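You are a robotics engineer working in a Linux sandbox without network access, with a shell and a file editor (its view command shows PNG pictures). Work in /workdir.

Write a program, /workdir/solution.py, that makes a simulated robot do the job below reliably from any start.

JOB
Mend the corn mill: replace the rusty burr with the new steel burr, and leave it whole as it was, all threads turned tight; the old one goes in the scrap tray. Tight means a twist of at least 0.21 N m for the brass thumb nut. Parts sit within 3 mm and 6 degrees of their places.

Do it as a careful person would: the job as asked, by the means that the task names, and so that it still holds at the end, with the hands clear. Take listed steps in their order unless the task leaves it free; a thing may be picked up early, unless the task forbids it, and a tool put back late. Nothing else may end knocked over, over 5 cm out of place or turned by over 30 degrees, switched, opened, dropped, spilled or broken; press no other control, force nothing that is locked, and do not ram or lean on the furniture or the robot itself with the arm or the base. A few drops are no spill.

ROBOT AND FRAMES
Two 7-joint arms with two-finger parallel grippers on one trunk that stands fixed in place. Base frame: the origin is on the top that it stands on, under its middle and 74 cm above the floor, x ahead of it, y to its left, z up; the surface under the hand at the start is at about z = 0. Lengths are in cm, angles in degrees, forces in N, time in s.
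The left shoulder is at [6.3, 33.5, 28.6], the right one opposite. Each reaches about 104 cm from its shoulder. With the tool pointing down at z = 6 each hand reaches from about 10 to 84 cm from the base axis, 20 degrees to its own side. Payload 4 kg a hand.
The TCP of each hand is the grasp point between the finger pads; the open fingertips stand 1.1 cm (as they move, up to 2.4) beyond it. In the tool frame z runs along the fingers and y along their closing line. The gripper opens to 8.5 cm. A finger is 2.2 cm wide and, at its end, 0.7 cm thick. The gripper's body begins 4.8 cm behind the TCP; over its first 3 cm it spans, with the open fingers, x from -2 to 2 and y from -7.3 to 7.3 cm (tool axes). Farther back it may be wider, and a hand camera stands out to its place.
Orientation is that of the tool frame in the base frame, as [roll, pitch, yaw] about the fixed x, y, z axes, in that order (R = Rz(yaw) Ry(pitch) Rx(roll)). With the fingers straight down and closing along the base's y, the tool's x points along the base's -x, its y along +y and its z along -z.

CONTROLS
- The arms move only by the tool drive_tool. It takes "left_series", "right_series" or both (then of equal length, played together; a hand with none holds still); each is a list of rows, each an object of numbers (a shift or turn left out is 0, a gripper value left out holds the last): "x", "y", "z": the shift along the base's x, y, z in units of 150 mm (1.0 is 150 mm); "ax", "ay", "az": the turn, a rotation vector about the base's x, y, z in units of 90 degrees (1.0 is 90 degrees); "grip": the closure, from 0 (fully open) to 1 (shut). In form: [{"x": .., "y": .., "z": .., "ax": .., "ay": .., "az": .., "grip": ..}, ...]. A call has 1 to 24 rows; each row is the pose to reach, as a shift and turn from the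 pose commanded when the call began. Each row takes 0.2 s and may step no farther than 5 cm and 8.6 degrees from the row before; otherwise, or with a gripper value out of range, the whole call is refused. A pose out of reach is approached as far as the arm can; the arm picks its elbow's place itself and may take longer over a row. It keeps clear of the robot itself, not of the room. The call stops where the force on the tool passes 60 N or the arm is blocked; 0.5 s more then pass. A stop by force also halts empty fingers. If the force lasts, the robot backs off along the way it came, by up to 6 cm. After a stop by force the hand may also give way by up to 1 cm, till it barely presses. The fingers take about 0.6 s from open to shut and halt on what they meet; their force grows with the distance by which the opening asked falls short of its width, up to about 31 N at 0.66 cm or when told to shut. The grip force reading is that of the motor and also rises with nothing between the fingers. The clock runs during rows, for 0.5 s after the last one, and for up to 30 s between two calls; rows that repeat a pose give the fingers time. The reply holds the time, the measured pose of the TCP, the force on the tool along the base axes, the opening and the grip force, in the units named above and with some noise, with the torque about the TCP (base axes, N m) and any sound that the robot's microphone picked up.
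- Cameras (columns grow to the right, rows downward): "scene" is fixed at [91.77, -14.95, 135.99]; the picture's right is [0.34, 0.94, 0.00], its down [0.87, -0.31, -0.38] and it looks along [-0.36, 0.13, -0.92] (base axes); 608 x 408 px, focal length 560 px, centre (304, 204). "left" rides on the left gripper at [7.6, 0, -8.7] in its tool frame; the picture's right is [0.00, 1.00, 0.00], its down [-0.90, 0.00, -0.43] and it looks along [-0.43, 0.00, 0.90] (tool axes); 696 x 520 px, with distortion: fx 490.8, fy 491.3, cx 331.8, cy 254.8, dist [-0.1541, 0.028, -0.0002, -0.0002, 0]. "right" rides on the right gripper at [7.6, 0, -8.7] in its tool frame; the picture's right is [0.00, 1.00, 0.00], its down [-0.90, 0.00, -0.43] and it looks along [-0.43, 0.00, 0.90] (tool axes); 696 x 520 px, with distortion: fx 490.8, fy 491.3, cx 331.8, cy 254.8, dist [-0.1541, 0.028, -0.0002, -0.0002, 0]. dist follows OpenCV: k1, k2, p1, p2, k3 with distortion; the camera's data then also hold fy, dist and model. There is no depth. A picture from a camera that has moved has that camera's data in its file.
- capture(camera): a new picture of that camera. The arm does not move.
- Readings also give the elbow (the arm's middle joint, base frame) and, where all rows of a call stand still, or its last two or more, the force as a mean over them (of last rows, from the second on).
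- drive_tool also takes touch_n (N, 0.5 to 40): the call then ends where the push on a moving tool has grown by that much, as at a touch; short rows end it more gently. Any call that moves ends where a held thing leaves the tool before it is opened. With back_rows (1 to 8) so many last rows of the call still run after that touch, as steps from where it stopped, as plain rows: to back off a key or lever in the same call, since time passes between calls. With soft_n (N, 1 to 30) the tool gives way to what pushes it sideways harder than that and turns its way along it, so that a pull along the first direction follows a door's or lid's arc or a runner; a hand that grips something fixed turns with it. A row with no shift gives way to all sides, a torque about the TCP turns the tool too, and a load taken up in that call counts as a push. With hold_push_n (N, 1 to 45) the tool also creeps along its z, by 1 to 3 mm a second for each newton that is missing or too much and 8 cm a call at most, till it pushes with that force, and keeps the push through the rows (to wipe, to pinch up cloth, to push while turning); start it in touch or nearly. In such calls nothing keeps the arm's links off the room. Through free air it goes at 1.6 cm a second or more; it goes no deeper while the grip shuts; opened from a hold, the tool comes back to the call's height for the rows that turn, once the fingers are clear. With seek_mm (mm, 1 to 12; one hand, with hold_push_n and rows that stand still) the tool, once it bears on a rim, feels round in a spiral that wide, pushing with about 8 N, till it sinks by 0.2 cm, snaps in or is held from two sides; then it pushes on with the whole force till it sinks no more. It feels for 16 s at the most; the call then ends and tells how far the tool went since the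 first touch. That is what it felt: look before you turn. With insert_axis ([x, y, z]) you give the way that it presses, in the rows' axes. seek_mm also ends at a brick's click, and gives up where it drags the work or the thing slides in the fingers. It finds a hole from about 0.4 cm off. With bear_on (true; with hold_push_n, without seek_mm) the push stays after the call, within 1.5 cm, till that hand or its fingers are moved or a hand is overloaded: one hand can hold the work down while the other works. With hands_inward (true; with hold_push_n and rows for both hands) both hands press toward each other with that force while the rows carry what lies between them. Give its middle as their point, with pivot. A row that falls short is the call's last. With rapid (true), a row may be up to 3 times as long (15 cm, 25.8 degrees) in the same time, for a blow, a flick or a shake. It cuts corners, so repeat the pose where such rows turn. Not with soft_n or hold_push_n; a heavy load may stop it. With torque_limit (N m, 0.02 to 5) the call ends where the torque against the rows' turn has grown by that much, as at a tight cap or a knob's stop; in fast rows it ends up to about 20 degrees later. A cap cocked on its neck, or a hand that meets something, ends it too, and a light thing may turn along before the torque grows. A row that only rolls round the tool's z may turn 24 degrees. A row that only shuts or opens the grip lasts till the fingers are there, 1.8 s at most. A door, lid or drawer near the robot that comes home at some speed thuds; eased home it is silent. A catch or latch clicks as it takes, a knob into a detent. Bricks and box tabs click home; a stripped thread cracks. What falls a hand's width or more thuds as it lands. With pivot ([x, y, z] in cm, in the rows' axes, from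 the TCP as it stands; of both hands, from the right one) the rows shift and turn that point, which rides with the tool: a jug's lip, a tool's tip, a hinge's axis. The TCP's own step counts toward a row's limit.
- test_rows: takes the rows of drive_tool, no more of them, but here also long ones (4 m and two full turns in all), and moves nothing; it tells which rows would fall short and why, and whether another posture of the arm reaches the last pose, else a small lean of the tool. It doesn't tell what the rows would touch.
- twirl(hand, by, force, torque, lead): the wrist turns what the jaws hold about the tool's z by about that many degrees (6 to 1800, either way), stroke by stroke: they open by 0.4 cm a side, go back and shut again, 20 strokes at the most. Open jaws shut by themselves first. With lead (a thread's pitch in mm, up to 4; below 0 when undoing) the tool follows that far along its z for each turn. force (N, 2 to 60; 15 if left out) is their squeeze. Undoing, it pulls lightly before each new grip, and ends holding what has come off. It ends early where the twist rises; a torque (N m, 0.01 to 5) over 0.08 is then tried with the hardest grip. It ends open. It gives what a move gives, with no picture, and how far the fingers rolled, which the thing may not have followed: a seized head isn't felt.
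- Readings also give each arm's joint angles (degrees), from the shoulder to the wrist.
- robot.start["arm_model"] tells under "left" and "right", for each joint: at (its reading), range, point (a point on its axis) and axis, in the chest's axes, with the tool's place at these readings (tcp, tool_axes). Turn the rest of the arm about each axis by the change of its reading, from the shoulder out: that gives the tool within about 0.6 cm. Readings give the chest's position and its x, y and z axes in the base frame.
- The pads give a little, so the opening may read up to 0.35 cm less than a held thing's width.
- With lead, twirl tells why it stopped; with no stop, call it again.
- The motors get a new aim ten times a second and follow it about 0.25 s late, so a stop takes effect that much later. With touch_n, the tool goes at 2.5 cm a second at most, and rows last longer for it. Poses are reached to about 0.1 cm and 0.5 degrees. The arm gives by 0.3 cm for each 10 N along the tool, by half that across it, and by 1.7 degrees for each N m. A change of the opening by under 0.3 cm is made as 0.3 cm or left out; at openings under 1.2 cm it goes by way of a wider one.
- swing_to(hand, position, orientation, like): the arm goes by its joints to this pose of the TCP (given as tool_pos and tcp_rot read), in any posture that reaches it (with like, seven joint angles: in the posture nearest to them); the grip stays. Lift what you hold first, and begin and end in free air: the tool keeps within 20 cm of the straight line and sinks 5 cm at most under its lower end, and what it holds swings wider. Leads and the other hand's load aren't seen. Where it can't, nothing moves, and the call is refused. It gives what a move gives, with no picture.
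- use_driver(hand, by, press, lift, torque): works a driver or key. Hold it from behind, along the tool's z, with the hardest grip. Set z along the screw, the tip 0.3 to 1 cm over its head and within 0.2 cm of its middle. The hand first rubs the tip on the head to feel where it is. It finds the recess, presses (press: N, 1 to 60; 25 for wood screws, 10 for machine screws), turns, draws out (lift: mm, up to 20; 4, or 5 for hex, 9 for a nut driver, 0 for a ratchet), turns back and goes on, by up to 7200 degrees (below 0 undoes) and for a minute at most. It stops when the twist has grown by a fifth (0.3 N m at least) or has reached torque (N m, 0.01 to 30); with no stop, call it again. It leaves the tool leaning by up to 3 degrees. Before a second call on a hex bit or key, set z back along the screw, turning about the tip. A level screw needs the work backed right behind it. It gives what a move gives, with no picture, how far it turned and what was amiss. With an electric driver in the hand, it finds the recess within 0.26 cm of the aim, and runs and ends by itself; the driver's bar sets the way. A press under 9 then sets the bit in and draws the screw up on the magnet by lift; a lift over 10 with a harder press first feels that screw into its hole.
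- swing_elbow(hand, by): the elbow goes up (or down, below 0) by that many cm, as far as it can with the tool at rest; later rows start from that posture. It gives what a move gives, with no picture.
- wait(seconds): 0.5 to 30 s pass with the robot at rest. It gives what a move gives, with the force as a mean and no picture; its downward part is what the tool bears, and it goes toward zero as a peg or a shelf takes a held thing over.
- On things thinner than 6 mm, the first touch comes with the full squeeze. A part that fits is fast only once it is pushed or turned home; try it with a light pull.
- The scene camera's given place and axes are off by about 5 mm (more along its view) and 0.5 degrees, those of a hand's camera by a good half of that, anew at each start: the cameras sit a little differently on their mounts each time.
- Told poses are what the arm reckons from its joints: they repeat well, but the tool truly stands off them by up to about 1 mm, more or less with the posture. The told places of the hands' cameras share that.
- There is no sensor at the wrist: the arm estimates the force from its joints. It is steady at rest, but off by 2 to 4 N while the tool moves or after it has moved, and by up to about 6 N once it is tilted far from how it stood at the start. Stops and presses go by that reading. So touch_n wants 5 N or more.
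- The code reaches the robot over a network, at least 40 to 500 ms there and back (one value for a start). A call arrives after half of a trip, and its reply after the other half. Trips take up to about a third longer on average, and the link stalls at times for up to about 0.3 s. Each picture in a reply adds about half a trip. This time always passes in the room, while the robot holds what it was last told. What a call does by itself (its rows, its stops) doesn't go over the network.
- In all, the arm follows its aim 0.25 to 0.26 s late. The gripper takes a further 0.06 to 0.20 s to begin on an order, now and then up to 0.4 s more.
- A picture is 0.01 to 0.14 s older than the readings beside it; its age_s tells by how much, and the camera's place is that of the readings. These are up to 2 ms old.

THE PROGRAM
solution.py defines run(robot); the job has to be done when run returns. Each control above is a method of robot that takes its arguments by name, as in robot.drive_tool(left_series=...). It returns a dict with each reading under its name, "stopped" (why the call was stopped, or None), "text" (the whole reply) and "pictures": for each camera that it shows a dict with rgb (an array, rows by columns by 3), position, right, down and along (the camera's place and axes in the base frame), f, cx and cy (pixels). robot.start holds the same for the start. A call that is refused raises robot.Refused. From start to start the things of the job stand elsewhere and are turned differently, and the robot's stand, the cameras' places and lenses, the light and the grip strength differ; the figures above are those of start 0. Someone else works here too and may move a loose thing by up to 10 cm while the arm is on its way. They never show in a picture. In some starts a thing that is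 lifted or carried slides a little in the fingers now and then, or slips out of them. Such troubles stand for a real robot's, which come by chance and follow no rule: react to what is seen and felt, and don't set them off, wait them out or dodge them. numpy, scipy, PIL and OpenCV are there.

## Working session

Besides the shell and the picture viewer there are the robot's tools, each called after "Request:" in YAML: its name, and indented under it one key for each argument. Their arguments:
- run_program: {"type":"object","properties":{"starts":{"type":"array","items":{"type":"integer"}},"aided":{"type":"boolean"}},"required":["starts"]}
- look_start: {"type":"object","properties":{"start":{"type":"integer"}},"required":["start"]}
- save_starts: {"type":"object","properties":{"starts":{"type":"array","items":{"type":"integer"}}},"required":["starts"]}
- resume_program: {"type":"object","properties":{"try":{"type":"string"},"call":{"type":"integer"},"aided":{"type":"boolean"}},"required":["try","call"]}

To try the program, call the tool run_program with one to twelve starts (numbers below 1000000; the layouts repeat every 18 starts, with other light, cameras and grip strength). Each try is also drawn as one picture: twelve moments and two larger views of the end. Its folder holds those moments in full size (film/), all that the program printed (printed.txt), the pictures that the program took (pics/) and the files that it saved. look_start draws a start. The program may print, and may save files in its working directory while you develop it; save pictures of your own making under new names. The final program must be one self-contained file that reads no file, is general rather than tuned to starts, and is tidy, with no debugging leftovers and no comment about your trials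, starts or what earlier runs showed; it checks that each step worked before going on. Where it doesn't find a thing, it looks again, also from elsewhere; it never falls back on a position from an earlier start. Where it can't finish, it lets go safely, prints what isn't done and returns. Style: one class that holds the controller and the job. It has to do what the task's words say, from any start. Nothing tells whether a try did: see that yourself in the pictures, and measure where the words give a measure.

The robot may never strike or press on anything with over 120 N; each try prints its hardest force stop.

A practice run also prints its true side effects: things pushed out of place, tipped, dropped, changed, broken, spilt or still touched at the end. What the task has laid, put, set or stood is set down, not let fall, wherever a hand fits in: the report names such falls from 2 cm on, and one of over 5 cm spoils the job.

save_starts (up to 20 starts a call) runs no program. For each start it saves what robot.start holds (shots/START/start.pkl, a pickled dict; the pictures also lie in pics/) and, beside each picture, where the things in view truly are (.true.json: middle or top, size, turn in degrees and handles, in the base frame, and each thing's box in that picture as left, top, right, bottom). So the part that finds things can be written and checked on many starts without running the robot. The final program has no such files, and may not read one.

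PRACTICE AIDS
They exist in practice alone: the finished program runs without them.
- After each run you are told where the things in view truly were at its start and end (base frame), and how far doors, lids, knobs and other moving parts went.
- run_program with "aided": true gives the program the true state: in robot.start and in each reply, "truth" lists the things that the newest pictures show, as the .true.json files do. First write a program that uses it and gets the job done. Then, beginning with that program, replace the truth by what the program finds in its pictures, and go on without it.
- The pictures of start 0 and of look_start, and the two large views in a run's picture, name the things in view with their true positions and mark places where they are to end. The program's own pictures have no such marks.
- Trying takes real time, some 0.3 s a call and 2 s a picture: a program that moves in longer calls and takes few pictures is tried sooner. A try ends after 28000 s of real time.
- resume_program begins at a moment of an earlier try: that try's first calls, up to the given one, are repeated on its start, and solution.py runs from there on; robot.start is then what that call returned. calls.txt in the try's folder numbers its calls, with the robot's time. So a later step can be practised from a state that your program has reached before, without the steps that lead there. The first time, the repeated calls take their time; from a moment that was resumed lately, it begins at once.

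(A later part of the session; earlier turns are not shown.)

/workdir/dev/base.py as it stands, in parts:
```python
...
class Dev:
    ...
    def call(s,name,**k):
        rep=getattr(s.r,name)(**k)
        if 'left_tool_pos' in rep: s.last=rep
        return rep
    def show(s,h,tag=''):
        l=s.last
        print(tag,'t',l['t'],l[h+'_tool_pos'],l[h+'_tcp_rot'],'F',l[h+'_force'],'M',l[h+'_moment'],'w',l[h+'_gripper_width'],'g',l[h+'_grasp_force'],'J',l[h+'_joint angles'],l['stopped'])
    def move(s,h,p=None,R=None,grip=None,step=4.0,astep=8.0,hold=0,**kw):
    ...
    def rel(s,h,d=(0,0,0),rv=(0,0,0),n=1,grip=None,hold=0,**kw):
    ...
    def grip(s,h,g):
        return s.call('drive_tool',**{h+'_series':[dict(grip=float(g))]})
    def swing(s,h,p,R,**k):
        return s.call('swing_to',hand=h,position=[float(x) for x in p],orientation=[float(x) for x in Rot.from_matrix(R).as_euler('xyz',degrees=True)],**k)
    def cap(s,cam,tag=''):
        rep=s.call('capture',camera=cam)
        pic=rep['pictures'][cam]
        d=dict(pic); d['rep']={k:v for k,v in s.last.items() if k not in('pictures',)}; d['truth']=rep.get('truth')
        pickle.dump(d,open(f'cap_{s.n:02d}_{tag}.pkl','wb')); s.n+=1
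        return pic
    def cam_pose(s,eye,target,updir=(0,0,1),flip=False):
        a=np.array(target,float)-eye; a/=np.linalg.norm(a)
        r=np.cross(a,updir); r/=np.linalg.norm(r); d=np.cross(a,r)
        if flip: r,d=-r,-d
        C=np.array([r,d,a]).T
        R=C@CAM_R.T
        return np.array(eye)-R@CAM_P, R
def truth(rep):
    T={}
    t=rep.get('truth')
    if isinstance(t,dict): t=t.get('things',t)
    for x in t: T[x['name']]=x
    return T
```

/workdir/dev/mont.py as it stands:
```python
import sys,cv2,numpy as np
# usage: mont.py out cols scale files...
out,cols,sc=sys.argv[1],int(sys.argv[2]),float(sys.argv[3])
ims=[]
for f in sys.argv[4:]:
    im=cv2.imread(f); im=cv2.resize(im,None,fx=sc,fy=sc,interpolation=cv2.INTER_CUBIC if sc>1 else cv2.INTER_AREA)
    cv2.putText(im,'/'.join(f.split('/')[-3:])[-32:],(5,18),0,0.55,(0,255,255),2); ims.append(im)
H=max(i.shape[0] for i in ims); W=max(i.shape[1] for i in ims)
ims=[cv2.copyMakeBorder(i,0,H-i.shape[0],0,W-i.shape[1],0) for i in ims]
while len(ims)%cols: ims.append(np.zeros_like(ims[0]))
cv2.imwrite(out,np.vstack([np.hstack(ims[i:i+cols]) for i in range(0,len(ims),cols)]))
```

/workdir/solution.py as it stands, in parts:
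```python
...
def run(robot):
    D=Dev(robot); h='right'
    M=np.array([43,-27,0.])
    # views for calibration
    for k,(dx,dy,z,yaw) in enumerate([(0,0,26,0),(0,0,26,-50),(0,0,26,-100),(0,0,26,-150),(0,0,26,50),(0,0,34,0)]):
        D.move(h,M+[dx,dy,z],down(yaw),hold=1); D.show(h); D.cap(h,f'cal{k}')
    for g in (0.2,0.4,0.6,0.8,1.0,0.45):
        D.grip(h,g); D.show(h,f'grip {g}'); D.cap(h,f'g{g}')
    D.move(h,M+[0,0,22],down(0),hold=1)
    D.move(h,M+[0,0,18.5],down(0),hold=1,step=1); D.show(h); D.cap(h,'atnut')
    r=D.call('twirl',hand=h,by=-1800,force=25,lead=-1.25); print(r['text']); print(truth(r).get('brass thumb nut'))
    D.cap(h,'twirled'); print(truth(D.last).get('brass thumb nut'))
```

```bash
cd /workdir; head -14 runs/003_start1/printed.txt
```

```text
 t 2.0 [43.02, -27.01, 26.04] [-179.9, -0.1, 179.9] F [1.4, 2.3, 0.1] M [-0.46, 0.18, 0.13] w 8.53 g 0.1 J [131.7, -39.5, 87.8, 103.5, 40.0, 81.2, 127.9] None
 t 4.2 [42.98, -27.02, 25.96] [-180.0, 0.2, 130.1] F [0.6, 0.7, -1.4] M [-0.18, 0.0, 0.02] w 8.53 g 0.0 J [132.2, -28.5, 100.5, 103.8, 29.6, 72.9, 90.4] None
 t 6.4 [43.01, -26.96, 26.03] [-180.0, -0.1, 79.7] F [1.9, 0.4, -2.0] M [-0.15, 0.22, -0.11] w 8.53 g 0.1 J [137.5, -20.5, 115.1, 103.5, 19.8, 68.7, 51.4] None
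 t 8.7 [43.0, -27.04, 26.01] [179.8, 0.0, 30.4] F [0.8, 1.2, -1.9] M [-0.3, 0.06, -0.01] w 8.53 g 0.0 J [145.6, -16.3, 128.6, 103.3, 14.0, 67.0, 8.9] None
 t 13.7 [42.98, -27.04, 25.97] [-180.0, 0.3, -130.2] F [1.0, 0.6, -0.1] M [-0.08, 0.11, -0.02] w 8.53 g 0.3 J [151.4, -14.3, 137.4, 103.4, 10.4, 66.1, -147.5] None
 t 15.9 [43.05, -27.09, 32.16] [179.5, 0.1, -168.1] F [1.4, 0.5, -1.2] M [-0.28, 0.27, -0.01] w 8.53 g 0.1 J [175.5, -9.2, 168.8, 94.0, 1.3, 77.0, -175.0] None
grip 0.2 t 17.1 [43.04, -27.1, 32.13] [179.5, 0.0, -168.1] F [1.4, 0.5, -1.3] M [-0.27, 0.28, -0.01] w 6.85 g 0.1 J [175.4, -9.2, 168.7, 94.0, 1.4, 77.0, -175.0] None
grip 0.4 t 18.3 [43.04, -27.1, 32.13] [179.5, 0.0, -168.1] F [1.4, 0.4, -1.2] M [-0.26, 0.28, 0.0] w 5.12 g 0.1 J [175.4, -9.2, 168.7, 94.0, 1.4, 77.0, -175.0] None
grip 0.6 t 19.4 [43.04, -27.1, 32.13] [179.5, 0.0, -168.1] F [1.4, 0.6, -1.4] M [-0.3, 0.28, -0.01] w 3.45 g 0.0 J [175.4, -9.2, 168.7, 94.0, 1.4, 77.0, -175.0] None
grip 0.8 t 20.4 [43.04, -27.1, 32.13] [179.5, 0.0, -168.1] F [1.4, 0.5, -1.2] M [-0.28, 0.28, -0.01] w 1.73 g 0.1 J [175.4, -9.2, 168.7, 94.0, 1.4, 77.0, -175.0] None
grip 1.0 t 21.6 [43.04, -27.1, 32.13] [179.5, 0.0, -168.1] F [1.6, 0.5, -1.2] M [-0.28, 0.31, 0.0] w 0.0 g 24.8 J [175.4, -9.2, 168.7, 94.0, 1.4, 77.0, -175.0] None
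grip 0.45 t 22.9 [43.04, -27.1, 32.13] [179.5, 0.0, -168.1] F [1.6, 0.3, -1.1] M [-0.26, 0.29, 0.0] w 4.65 g 0.1 J [175.4, -9.2, 168.7, 94.0, 1.4, 77.0, -175.0] None
 t 24.7 [42.96, -27.4, 30.07] [179.0, -0.1, -169.6] F [0.6, 1.7, 0.3] M [-0.53, 0.0, 0.06] w 4.65 g 0.0 J [174.1, -9.9, 168.2, 97.0, 1.1, 73.4, -175.7] None
t: 27.1
```

```bash
cd /workdir
cat >> dev/base.py <<'EOF'

def tool_frame(az,tilt=0.0):
    """tool x horizontal part along az; tilt>0: fingers lean toward az, camera on top"""
    a,t=np.radians([az,tilt]); f=np.array([np.cos(a),np.sin(a),0]); up=np.array([0,0,1.])
    z=f*np.sin(t)-up*np.cos(t); x=f*np.cos(t)+up*np.sin(t)
    return np.array([x,np.cross(z,x),z]).T
class Arm:
    def __init__(s,start,h):
        m=start['arm_model'][h]
        s.q0=np.array(m['at']); s.lim=np.array(m['range']); s.pt=np.array(m['point'])+start['chest position']; s.ax=np.array(m['axis']); s.ax/=np.linalg.norm(s.ax,axis=1)[:,None]
        s.tcp=np.array(m['tcp'])+start['chest position']; s.R=Rot.from_matrix(np.array(m['tool_axes']).T).as_matrix()
    def fk(s,q):
        Rs=Rot.from_rotvec(s.ax*np.radians(np.array(q)-s.q0)[:,None]).as_matrix()
        R=np.eye(3); t=np.zeros(3); P=[];A=[]
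        for i in range(7):
            P.append(R@s.pt[i]+t); A.append(R@s.ax[i])
            t=t+R@(s.pt[i]-Rs[i]@s.pt[i]); R=R@Rs[i]
        return R@s.tcp+t,R@s.R,np.array(P),np.array(A)
    def ik(s,p,R,q,pref=None,it=60):
        q=np.array(q,float)
        for k in range(it):
            p1,R1,P,A=s.fk(q)
            e=np.r_[p-p1,30*Rot.from_matrix(R@R1.T).as_rotvec()]
            J=np.r_[np.cross(A,p1-P).T,30*A.T]
            Ji=J.T@np.linalg.inv(J@J.T+1.0*np.eye(6))
            dq=Ji@e
            if pref is not None and k<it-8: dq+=0.3*(np.eye(7)-Ji@J)@np.radians(pref-q)
            m=np.abs(dq).max()
            q=np.clip(q+np.degrees(dq)*min(1,0.4/max(m,1e-9)),s.lim[:,0]+3,s.lim[:,1]-3)
        return q,np.linalg.norm(e)
def canon(D,h,p,R):
    arm=Arm(D.r.start,h) if 'arm_model' in D.r.start else None
    sh=arm.pt[1]; w=np.array(p)-31*R[:,2]; az=np.degrees(np.arctan2(w[1]-sh[1],w[0]-sh[0]))
    q=np.array([az*arm.ax[0][2],15,0,90,0,70,0.])
    return arm.ik(np.array(p,float),R,q,pref=q)
EOF
cat > dev/e3.py <<'EOF'
def run(robot):
    D=Dev(robot); h='right'
    M=np.array([43,-27,0.])
    q,e=canon(D,h,M+[0,0,30],tool_frame(0)); print(q,e)
    D.swing(h,M+[0,0,36],tool_frame(0),like=[float(x) for x in q]); D.show(h)
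    for k,(z,yaw) in enumerate([(34,0),(26,60),(26,120),(26,0),(26,-60),(26,-120),(26,0)]):
        D.move(h,M+[0,0,z],tool_frame(yaw),hold=1); D.show(h); D.cap(h,f'cal{k}')
    D.move(h,M+[0,0,22],tool_frame(0),hold=1,grip=0.45); D.cap(h,'z22')
    D.move(h,M+[0,0,18.5],tool_frame(0),hold=1,step=1); D.show(h); D.cap(h,'atnut')
    r=D.call('twirl',hand=h,by=-1800,force=25,lead=-1.25); print(r['text'][r['text'].index('right_tool'):]); print(truth(r).get('brass thumb nut'))
    D.cap(h,'twirled'); print(truth(D.last).get('brass thumb nut'))
EOF
cat dev/base.py dev/e3.py > solution.py
```

```text
(no output)
```

Request:
run_program:
  starts: [1]
  aided: true

```text
start 1: the program ran to its end; ended at 100 s after 21 calls; force stops 0; side effects: none; picture: runs/004_start1/film.png
truly, at the start (base frame, cm): steel burr middle [50.7, -37.2, 1.1], turned 46.0 degrees; mill hopper middle [43.0, -27.0, 10.0], turned 0.0 degrees; mill crank middle [47.9, -27.0, 16.7], turned 0.0 degrees; brass thumb nut middle [43.0, -27.0, 16.5], turned 0.0 degrees; rusty burr middle [43.0, -27.0, 7.3], turned 0.0 degrees; scrap top [69.5, -23.3, 0.4], turned -31.0 degrees; leaflet middle [46.1, 15.1, 13.3], turned 12.0 degrees
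truly, at the end (base frame, cm): steel burr middle [50.7, -37.2, 1.1], turned 46.0 degrees; mill hopper middle [43.0, -27.0, 10.0], turned 0.0 degrees; mill crank middle [48.0, -26.9, 16.5], turned 2.0 degrees; brass thumb nut middle [43.0, -27.0, 16.8], turned 61.0 degrees; rusty burr middle [43.0, -27.0, 7.3], turned 0.0 degrees; scrap top [69.5, -23.3, 0.4], turned -31.0 degrees; scrap tray middle [69.5, -23.3, 1.3], turned -31.0 degrees; leaflet middle [46.1, 15.1, 13.3], turned 12.0 degrees
[ 9.79673133 10.10123992  0.9429807  96.64039091 -0.16483776 73.26210177
 -8.81494115] 1.9328509047201806e-14
 t 7.9 [43.01, -27.04, 35.99] [179.9, 0.1, 0.0] F [1.1, 0.3, -0.3] M [-0.26, 0.08, 0.1] w 8.53 g 0.1 J [11.4, 8.5, 2.9, 87.4, -0.3, 84.2, -8.5] None
 t 8.8 [42.99, -27.01, 33.97] [-179.9, -0.1, 0.0] F [0.8, 1.2, 0.3] M [-0.29, 0.12, -0.08] w 8.53 g 0.1 J [11.3, 8.7, 2.7, 90.9, -0.5, 80.3, -8.4] None
 t 11.3 [43.02, -27.0, 25.96] [-179.9, 0.0, 59.9] F [0.1, -0.2, -0.1] M [-0.11, -0.06, 0.01] w 8.53 g 0.1 J [5.2, 12.3, -4.6, 101.8, 1.0, 66.0, 49.9] None
 t 13.7 [42.97, -27.0, 26.03] [179.8, -0.1, 120.1] F [1.2, 0.4, -0.1] M [-0.09, 0.16, 0.03] w 8.53 g 0.2 J [-2.2, 12.5, -13.6, 101.7, 3.0, 66.0, 107.8] None
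 t 17.7 [43.02, -26.97, 25.99] [-179.8, 0.1, -0.1] F [0.7, 1.5, 0.7] M [-0.33, 0.0, 0.02] w 8.53 g 0.1 J [11.3, 12.0, 2.9, 102.0, -0.9, 66.1, -8.2] None
 t 20.2 [42.96, -26.97, 26.05] [179.9, 0.1, -60.0] F [0.9, 0.4, -2.4] M [-0.2, 0.11, 0.0] w 8.53 g 0.0 J [18.1, 11.9, 11.0, 102.2, -2.5, 66.3, -66.3] None
 t 22.6 [42.99, -27.02, 26.03] [-179.8, 0.1, -120.0] F [0.1, 1.7, -2.2] M [-0.27, -0.09, 0.02] w 8.53 g 0.0 J [24.8, 11.8, 19.2, 102.6, -4.2, 66.0, -124.2] None
 t 26.7 [43.04, -27.01, 25.99] [180.0, -0.1, 0.0] F [1.5, 1.4, -1.5] M [-0.31, 0.23, 0.07] w 8.53 g 0.0 J [10.5, 11.9, 1.8, 102.1, -0.4, 65.8, -8.6] None
 t 29.3 [43.0, -27.0, 18.46] [-180.0, -0.1, 0.0] F [1.4, 0.4, 0.9] M [-0.22, 0.11, 0.08] w 4.72 g 0.0 J [10.3, 17.4, 1.6, 110.5, -0.6, 52.0, -8.5] None
right_tool_pos: [42.99, -27.01, 18.76]
right_tcp_rot: [-179.9, 0.0, -120.4]
right_force: [0.8, 1.1, -0.6]
right_mean force: [0.81, 1.31, -0.6]
right_moment: [-0.33, 0.1, -0.02]
right_gripper_width: 4.72
right_grasp_force: 0.0
right_joint angles: [-40.6, 51.6, -90.5, 108.6, 53.1, 79.0, 175.2]
right_elbow: [29.98, -55.12, 55.19]
chest position: [-0.01, -0.01, 28.58]
chest axes: [[1.0, 0.0, 0.0], [0.0, 1.0, 0.0], [0.0, 0.0, 1.0]]
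fingers rolled: -781.0
strokes: 6
{'name': 'brass thumb nut', 'centre': [43.0, -27.0, 16.8], 'size': [3.1, 3.1, 1.8], 'yaw': 61.0, 'tilt': 0, 'foot_top_z': [15.9, 17.7]}
{'name': 'brass thumb nut', 'centre': [43.0, -27.0, 16.8], 'size': [3.1, 3.1, 1.8], 'yaw': 61.0, 'tilt': 0, 'foot_top_z': [15.9, 17.7]}
```

```bash
cd /workdir; cp shots/1/start.pkl dev/start1.pkl; cat >> dev/base.py <<'EOF'
def tail(r,h='right'):
    t=r['text']; return t[t.index('chest axes'):].split('\n',1)[1] if '\n' in t[t.index('chest axes'):] else ''
def tr(D,*names):
    T=truth(D.last)
    for n in names:
        for k,v in T.items():
            if n in k and 'centre' in v: print('    TRUE',k,v['centre'],'yaw',v['yaw'],'tilt',v['tilt'],v['foot_top_z'])
EOF
cat > dev/e4.py <<'EOF'
def run(robot):
    D=Dev(robot); h='right'
    print('arm_model' in robot.start)
    M=np.array([43,-27,0.])
    for k in range(4):
        r=D.call('twirl',hand=h,by=-1800,force=25,lead=-1.25); D.show(h); print(tail(r)); tr(D,'nut','crank')
        if r['right_gripper_width']<3.3: break
    D.cap(h,'twirled')
    D.rel(h,[0,0,3],n=3,hold=1); D.show(h); D.cap(h,'lifted'); tr(D,'nut','crank')
EOF
cat dev/base.py dev/e4.py > solution.py; tail -3 runs/004_start1/calls.txt
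```

```text
19 29.4 s capture
20 99.9 s twirl
21 100.0 s capture
```

Request:
resume_program:
  try: "runs/004_start1"
  call: 21
  aided: true

```text
start 1: the program ran to its end; ended at 240 s after 5 calls; force stops 0; side effects: cm nut is still touched; picture: runs/005_start1/film.png
truly, at the start (base frame, cm): steel burr middle [50.7, -37.2, 1.1], turned 46.0 degrees; mill hopper middle [43.0, -27.0, 10.0], turned 0.0 degrees; mill crank middle [47.9, -27.0, 16.7], turned 0.0 degrees; brass thumb nut middle [43.0, -27.0, 16.5], turned 0.0 degrees; rusty burr middle [43.0, -27.0, 7.3], turned 0.0 degrees; scrap top [69.5, -23.3, 0.4], turned -31.0 degrees; leaflet middle [46.1, 15.1, 13.3], turned 12.0 degrees
truly, at the end (base frame, cm): steel burr middle [50.7, -37.2, 1.1], turned 46.0 degrees; mill hopper middle [43.0, -27.0, 10.0], turned 0.0 degrees; mill crank middle [48.0, -26.9, 16.5], turned 2.0 degrees; brass thumb nut middle [43.0, -27.0, 20.7], turned 60.0 degrees; rusty burr middle [43.0, -27.0, 7.3], turned 0.0 degrees; scrap top [69.5, -23.3, 0.4], turned -31.0 degrees; scrap tray middle [69.5, -23.3, 1.3], turned -31.0 degrees; leaflet middle [46.1, 15.1, 13.3], turned 12.0 degrees
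True
 t 170.6 [42.97, -27.04, 19.09] [179.6, 0.2, -120.7] F [0.6, 1.2, -0.8] M [-0.42, 0.01, -0.1] w 4.72 g 0.0 J [-40.9, 52.1, -91.4, 108.0, 52.8, 79.9, 175.1] None
fingers rolled: -720.0
strokes: 5
    TRUE brass thumb nut [43.0, -27.0, 17.0] yaw 61.0 tilt 0 [16.1, 17.9]
    TRUE mill crank [48.0, -26.9, 16.5] yaw 2.0 tilt 3 [13.4, 19.5]
 t 238.9 [42.9, -27.09, 19.85] [-180.0, -0.4, -120.8] F [1.7, 0.7, -1.5] M [-0.25, 0.24, 0.04] w 3.08 g 32.1 J [-40.3, 54.7, -95.3, 107.3, 54.6, 84.7, 172.3] it has come off its thread and is still held
fingers rolled: -720.0
strokes: 5
stopped: it has come off its thread and is still held
    TRUE brass thumb nut [43.0, -27.0, 17.7] yaw 60.0 tilt 0 [16.8, 18.6]
    TRUE mill crank [48.0, -26.9, 16.5] yaw 2.0 tilt 3 [13.4, 19.5]
 t 240.3 [42.92, -27.09, 22.91] [-180.0, -0.4, -120.8] F [0.9, 1.7, -1.6] M [-0.34, 0.0, -0.01] w 3.08 g 32.5 J [-40.1, 55.3, -100.6, 104.0, 53.8, 90.9, 171.8] None
    TRUE brass thumb nut [43.0, -27.0, 20.8] yaw 60.0 tilt 0 [19.8, 21.7]
    TRUE mill crank [48.0, -26.9, 16.5] yaw 2.0 tilt 3 [13.4, 19.5]
```

```bash
cd /workdir; ls runs/005_start1/pics runs/004_start1/pics; cd runs; python3 /workdir/dev/mont.py /workdir/view/a.png 2 1.2 $(ls 004_start1/pics/*right.png | tail -3 | head -2) $(ls 005_start1/pics/*right.png | tail -2)
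```

```text
runs/004_start1/pics:
000_left.json
000_left.png
000_right.json
000_right.png
000_scene.json
000_scene.png
004_right.json
004_right.png
006_right.json
006_right.png
009_right.json
009_right.png
011_right.json
011_right.png
014_right.json
014_right.png
016_right.json
016_right.png
019_right.json
019_right.png
021_right.json
021_right.png
023_right.json
023_right.png
026_right.json
026_right.png

runs/005_start1/pics:
027_right.json
027_right.png
032_right.json
032_right.png
034_right.json
034_right.png
```

View /workdir/view/a.png

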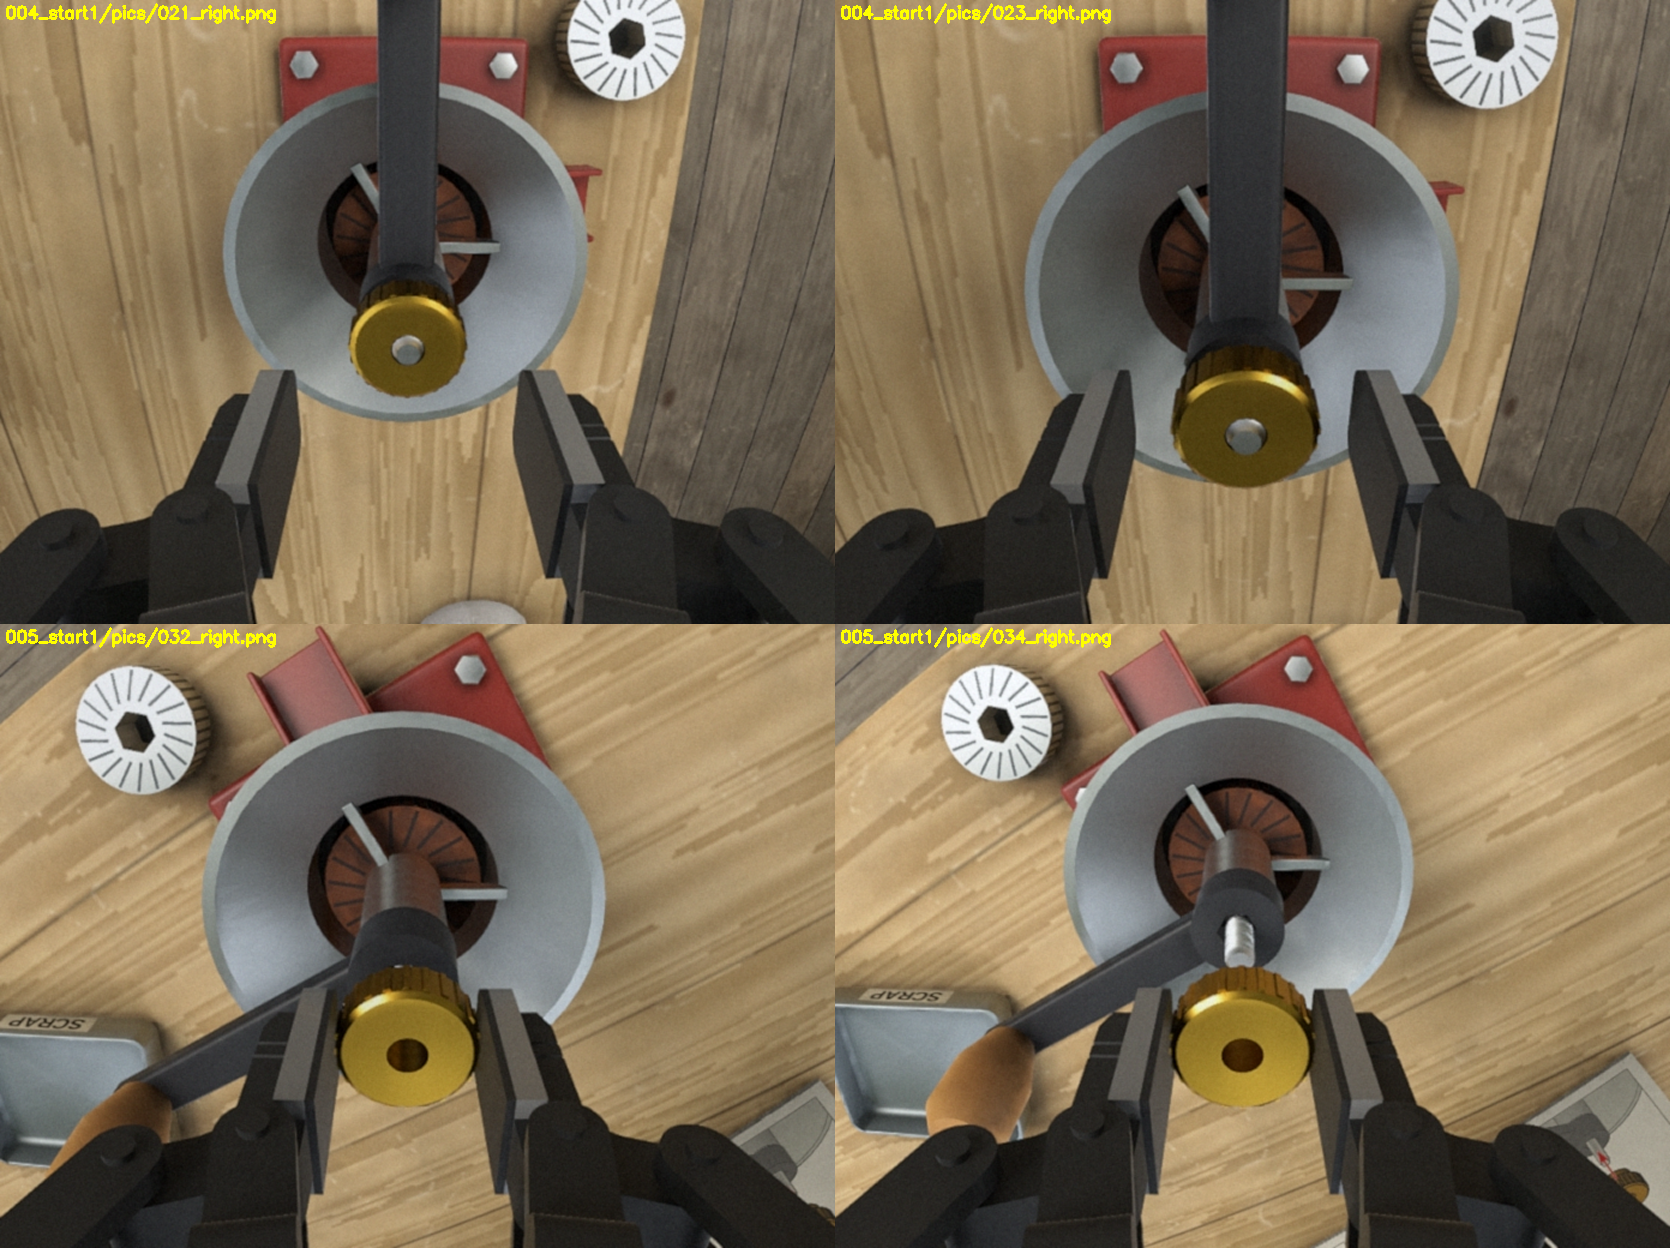

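```bash
cd /workdir; cat runs/005_start1/calls.txt | tail -3; cat > dev/e5.py <<'EOF'
def run(robot):
    D=Dev(robot); h='right'
    M=np.array([43,-27,0.])
    D.move(h,M+[0,0,28])
    p=np.array([30,-20,28.]); q,e=canon(D,h,p,tool_frame(-100))
    D.swing(h,p,tool_frame(-100),like=[float(x) for x in q]); D.show(h)
    D.move(h,[30,-20,4.5],tool_frame(0),hold=1); D.show(h)
    D.rel(h,[0,0,-2.5],n=5,touch_n=6); D.show(h,'touch'); tr(D,'nut')
    D.grip(h,0.45); D.cap(h,'nutdown'); tr(D,'nut')
    D.move(h,[30,-20,12],hold=1); D.cap(h,'nut12')
    D.move(h,[30,-20,26]); D.move(h,M+[0,0,24],tool_frame(180-30),hold=1); D.show(h); D.cap(h,'crank150')
    D.move(h,M+[0,0,24],tool_frame(0),hold=1); D.cap(h,'crank0')
    D.move(h,M+[0,0,16.5],tool_frame(0),hold=1,step=1.5); D.cap(h,'crankpre')
    D.grip(h,1); D.show(h,'gripped');  D.cap(h,'crankgrip'); tr(D,'crank')
    D.rel(h,[0,0,5],n=10,hold=1,touch_n=15); D.show(h,'lift'); D.cap(h,'cranklift'); tr(D,'crank')
    D.move(h,[42,-12,22],hold=1); D.move(h,[42,-12,4.5],hold=1); 
    D.rel(h,[0,0,-3],n=6,touch_n=6); D.show(h,'touch'); tr(D,'crank')
    D.grip(h,0.45); D.cap(h,'crankdown'); tr(D,'crank')
    D.move(h,[42,-12,12],hold=1); D.cap(h,'crank12'); tr(D,'crank')
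    D.move(h,[42,-12,25]); D.move(h,M+[0,0,22],hold=1); D.cap(h,'hop22')
    D.move(h,M+[0,0,14.2],hold=1,step=1.5); D.show(h); D.cap(h,'hoppre')
    # left camera looks at the right hand
    t=M+[0,0,18]; e=t+[0,26,10]
    p,R=D.cam_pose(e,t)
    try:
        D.swing('left',p,R); D.show('left'); D.cap('left','side')
    except robot.Refused as ex: print('refused',ex)
    D.grip(h,1); D.show(h,'gripped');  D.cap(h,'hopgrip'); tr(D,'hopper')
    D.rel(h,[0,0,12.5],n=20,hold=1,touch_n=15); D.show(h,'lift'); D.cap(h,'hoplift'); tr(D,'hopper'); D.cap('left','side2')
EOF
cat dev/base.py dev/e5.py > solution.py
```

```text
24 238.9 s capture
25 240.3 s drive_tool
26 240.3 s capture
```

Request:
resume_program:
  try: "runs/005_start1"
  call: 26
  aided: true

```text
start 1: the program ran to its end; ended at 305 s after 38 calls; force stops 0; side effects: cm hopper is still touched; picture: runs/006_start1/film.png
truly, at the start (base frame, cm): steel burr middle [50.7, -37.2, 1.1], turned 46.0 degrees; mill hopper middle [43.0, -27.0, 10.0], turned 0.0 degrees; mill crank middle [47.9, -27.0, 16.7], turned 0.0 degrees; brass thumb nut middle [43.0, -27.0, 16.5], turned 0.0 degrees; rusty burr middle [43.0, -27.0, 7.3], turned 0.0 degrees; scrap top [69.5, -23.3, 0.4], turned -31.0 degrees; leaflet middle [46.1, 15.1, 13.3], turned 12.0 degrees
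truly, at the end (base frame, cm): steel burr middle [50.7, -37.2, 1.1], turned 46.0 degrees; mill hopper middle [43.0, -26.9, 22.5], turned 0.0 degrees; brass thumb nut middle [29.9, -20.0, 0.9], turned -179.0 degrees; rusty burr middle [43.0, -27.0, 7.3], turned 0.0 degrees; scrap top [69.5, -23.3, 0.4], turned -31.0 degrees; scrap tray middle [69.5, -23.3, 1.3], turned -31.0 degrees; leaflet middle [41.9, 24.3, 13.3], turned 14.0 degrees
99.7] F [2.2, 0.1, -1.4] M [-0.18, 0.17, 0.01] w 3.08 g 32.3 J [15.3, -2.3, -12.4, 114.0, -0.4, 68.2, -127.3] None
 t 260.8 [29.99, -20.03, 4.47] [179.9, 0.3, -0.5] F [1.1, 0.5, -0.3] M [-0.18, 0.04, -0.03] w 3.08 g 32.9 J [16.9, 28.8, -14.5, 137.3, 24.8, 16.4, -54.1] None
touch t 262.2 [29.93, -20.05, 3.05] [179.5, 0.2, -0.1] F [1.0, 1.1, -0.7] M [-0.37, 0.14, -0.03] w 3.08 g 32.5 J [20.5, 31.2, -10.6, 138.1, 26.7, 12.9, -55.8] stopped in row 5 (right hand): the force on the tool changed by as much as was asked; the commanded pose now lies on the row's line, as far along as the tool got
    TRUE brass thumb nut [29.9, -20.0, 0.9] yaw -179.0 tilt 0 [0.0, 1.8]
    TRUE brass thumb nut [29.9, -20.0, 0.9] yaw -179.0 tilt 0 [0.0, 1.8]
 t 270.6 [43.09, -26.97, 23.94] [-179.9, -0.1, 150.0] F [0.1, 0.8, -0.5] M [-0.34, -0.05, -0.02] w 4.72 g 0.1 J [-20.3, 17.3, -37.7, 103.2, 11.8, 63.5, 128.5] None
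gripped t 278.6 [42.99, -27.04, 16.52] [179.8, 0.1, 0.1] F [3.2, -1.7, -0.4] M [-0.27, 0.35, -0.07] w 2.8 g 32.4 J [2.3, 19.8, -8.7, 111.8, 4.1, 48.8, -13.2] None
    TRUE mill crank [48.0, -26.9, 16.4] yaw 1.0 tilt 4 [13.3, 19.5]
lift t 281.4 [42.95, -26.94, 21.55] [179.9, 0.3, 0.1] F [0.6, 0.2, -2.6] M [-0.05, 0.17, -0.09] w 2.8 g 32.9 J [1.9, 15.5, -9.1, 106.8, 2.9, 58.2, -12.1] None
    TRUE mill crank [48.0, -26.8, 21.3] yaw 1.0 tilt 5 [18.0, 24.6]
touch t 284.3 [42.24, -15.8, 21.65] [179.9, 0.3, 0.1] F [0.4, 0.9, -1.9] M [-0.26, 0.13, 0.13] w 2.8 g 32.5 J [15.9, 19.0, -12.3, 101.8, 4.6, 60.0, -29.7] None
    TRUE mill crank [47.4, -15.6, 21.1] yaw 1.0 tilt 9 [17.4, 24.8]
    TRUE mill crank [36.3, -15.1, 1.7] yaw -30.0 tilt 86 [0.0, 3.4]
    TRUE mill crank [36.2, -15.2, 1.7] yaw -29.0 tilt 78 [-0.6, 3.9]
 t 290.3 [42.96, -26.94, 14.17] [179.9, 0.3, 0.1] F [1.5, 0.9, -0.8] M [-0.29, 0.1, -0.02] w 4.72 g 0.0 J [3.1, 22.3, -7.9, 113.6, 4.3, 44.8, -13.4] None
 t 297.1 [42.95, -10.31, 21.19] [-1.0, -85.5, 90.9] F [-2.7, -2.9, -1.8] M [0.03, -0.05, 0.16] w 8.53 g 0.0 J [24.1, 59.4, 7.8, 115.7, -111.2, 99.0, 172.9] None
gripped t 298.9 [42.95, -26.98, 14.19] [179.7, 0.3, 0.1] F [1.0, -0.4, -0.4] M [-0.37, 0.07, 0.05] w 2.6 g 32.9 J [3.2, 22.3, -7.9, 113.6, 4.5, 44.8, -13.6] None
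    TRUE mill hopper [43.0, -26.9, 10.0] yaw 0.0 tilt 0 [6.2, 13.9]
lift t 304.7 [43.0, -26.93, 26.72] [179.9, 0.3, 0.1] F [0.6, 1.0, -3.0] M [-0.28, 0.01, -0.03] w 2.6 g 32.6 J [2.2, 12.2, -8.5, 100.6, 2.0, 67.7, -11.2] None
    TRUE mill hopper [43.0, -26.9, 22.6] yaw 0.0 tilt 0 [18.7, 26.4]
```

View /workdir/runs/006_start1/film.png

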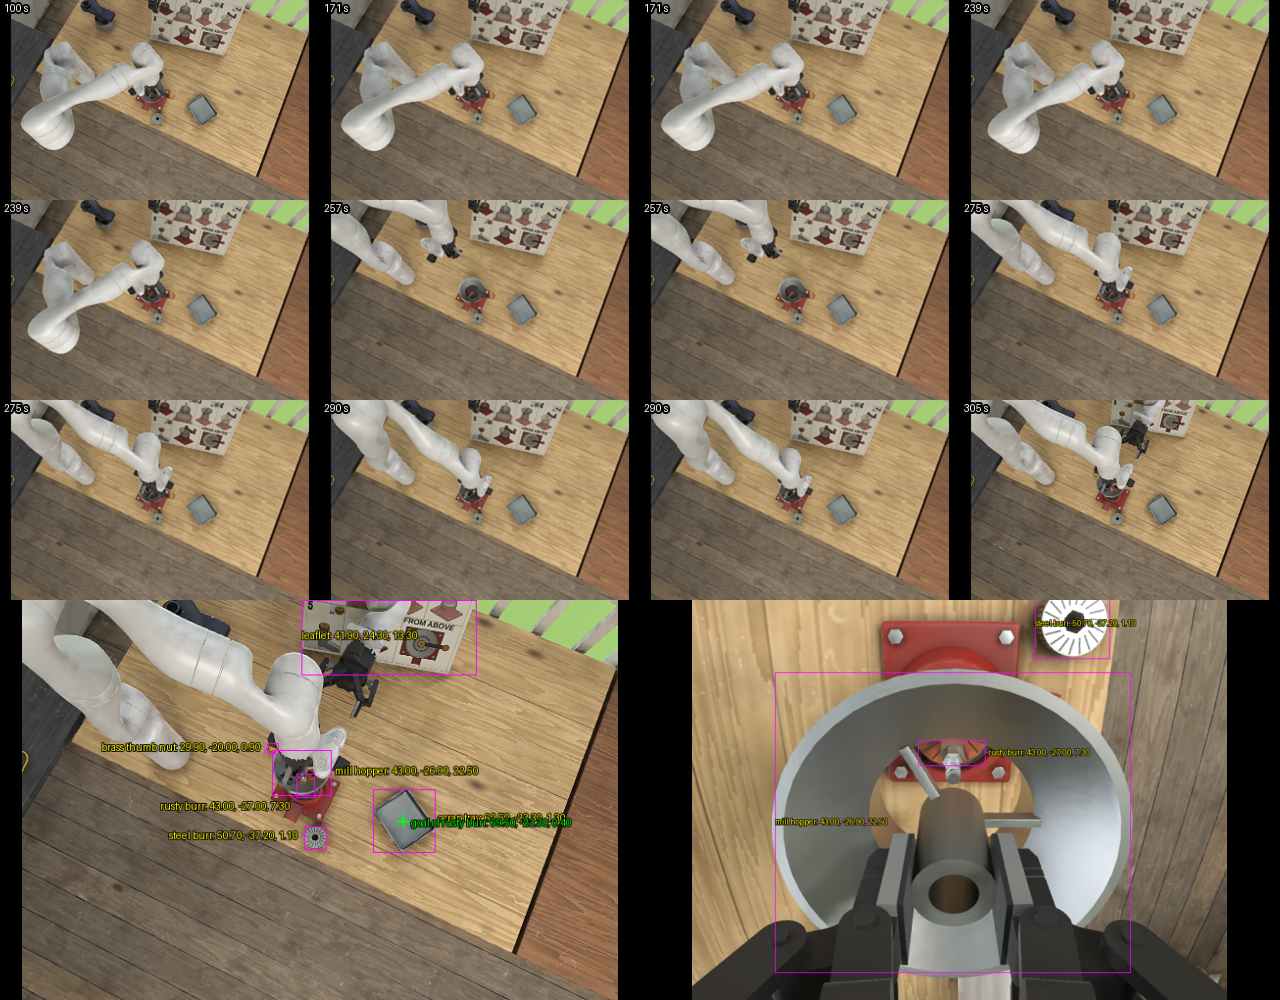

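```bash
cd /workdir; tail -40 runs/006_start1/calls.txt | tr '\n' ';'; ls runs/006_start1/ runs/006_start1/pics | tr '\n' ' '; python3 -c "
import pickle,glob
for f in sorted(glob.glob('runs/006_start1/cap*')):
    d=pickle.load(open(f,'rb')); print(f, d['rep']['t'], [(t['name'],t['centre']) for t in d['truth'] if t['name']=='leaflet'])
"
```

```text
25 240.3 s drive_tool;26 240.3 s capture;27 241.5 s drive_tool;28 257.4 s swing_to;29 260.8 s drive_tool;30 262.2 s drive_tool;31 263.2 s drive_tool;32 263.2 s capture;33 264.6 s drive_tool;34 264.6 s capture;35 266.0 s drive_tool;36 270.6 s drive_tool;37 270.6 s capture;38 275.2 s drive_tool;39 275.3 s capture;40 277.3 s drive_tool;41 277.4 s capture;42 278.6 s drive_tool;43 278.6 s capture;44 281.4 s drive_tool;45 281.4 s capture;46 282.8 s drive_tool;47 283.6 s drive_tool;48 284.3 s drive_tool;49 285.3 s drive_tool;50 285.3 s capture;51 286.1 s drive_tool;52 286.2 s capture;53 286.9 s drive_tool;54 288.3 s drive_tool;55 288.3 s capture;56 290.3 s drive_tool;57 290.4 s capture;58 297.1 s swing_to;59 297.2 s capture;60 298.9 s drive_tool;61 298.9 s capture;62 304.7 s drive_tool;63 304.7 s capture;64 304.8 s capture;runs/006_start1/: calls.txt cap_00_nutdown.pkl cap_01_nut12.pkl cap_02_crank150.pkl cap_03_crank0.pkl cap_04_crankpre.pkl cap_05_crankgrip.pkl cap_06_cranklift.pkl cap_07_crankdown.pkl cap_08_crank12.pkl cap_09_hop22.pkl cap_10_hoppre.pkl cap_11_side.pkl cap_12_hopgrip.pkl cap_13_hoplift.pkl cap_14_side2.pkl film film.png pics printed.txt solution.py  runs/006_start1/pics: 036_right.json 036_right.png 043_right.json 043_right.png 045_right.json 045_right.png 048_right.json 048_right.png 051_right.json 051_right.png 053_right.json 053_right.png 055_right.json 055_right.png 057_right.json 057_right.png 062_right.json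 062_right.png 064_right.json 064_right.png 067_right.json 067_right.png 070_right.json 070_right.png 072_left.json 072_left.png 074_right.json 074_right.png 076_right.json 076_right.png 077_left.json 077_left.png runs/006_start1/cap_00_nutdown.pkl 263.2 [('leaflet', [46.1, 15.1, 13.3])]
runs/006_start1/cap_01_nut12.pkl 264.6 [('leaflet', [46.1, 15.1, 13.3])]
runs/006_start1/cap_02_crank150.pkl 270.6 [('leaflet', [46.1, 15.1, 13.3])]
runs/006_start1/cap_03_crank0.pkl 275.2 [('leaflet', [46.1, 15.1, 13.3])]
runs/006_start1/cap_04_crankpre.pkl 277.3 [('leaflet', [46.1, 15.1, 13.3])]
runs/006_start1/cap_05_crankgrip.pkl 278.6 [('leaflet', [46.1, 15.1, 13.3])]
runs/006_start1/cap_06_cranklift.pkl 281.4 [('leaflet', [46.1, 15.1, 13.3])]
runs/006_start1/cap_07_crankdown.pkl 285.3 [('leaflet', [46.1, 15.1, 13.3])]
runs/006_start1/cap_08_crank12.pkl 286.1 [('leaflet', [46.1, 15.1, 13.3])]
runs/006_start1/cap_09_hop22.pkl 288.3 [('leaflet', [46.1, 15.1, 13.3])]
runs/006_start1/cap_10_hoppre.pkl 290.3 [('leaflet', [46.1, 15.1, 13.3])]
runs/006_start1/cap_11_side.pkl 297.1 [('leaflet', [41.9, 24.3, 13.3])]
runs/006_start1/cap_12_hopgrip.pkl 298.9 [('leaflet', [41.9, 24.3, 13.3])]
runs/006_start1/cap_13_hoplift.pkl 304.7 [('leaflet', [41.9, 24.3, 13.3])]
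runs/006_start1/cap_14_side2.pkl 304.7 [('leaflet', [41.9, 24.3, 13.3])]
```

```bash
cd /workdir/runs/006_start1/pics; python3 /workdir/dev/mont.py /workdir/view/a.png 3 0.95 045_right.png 048_right.png 055_right.png 057_right.png 064_right.png 067_right.png 072_left.png 077_left.png 076_right.png
```

```text
(no output)
```

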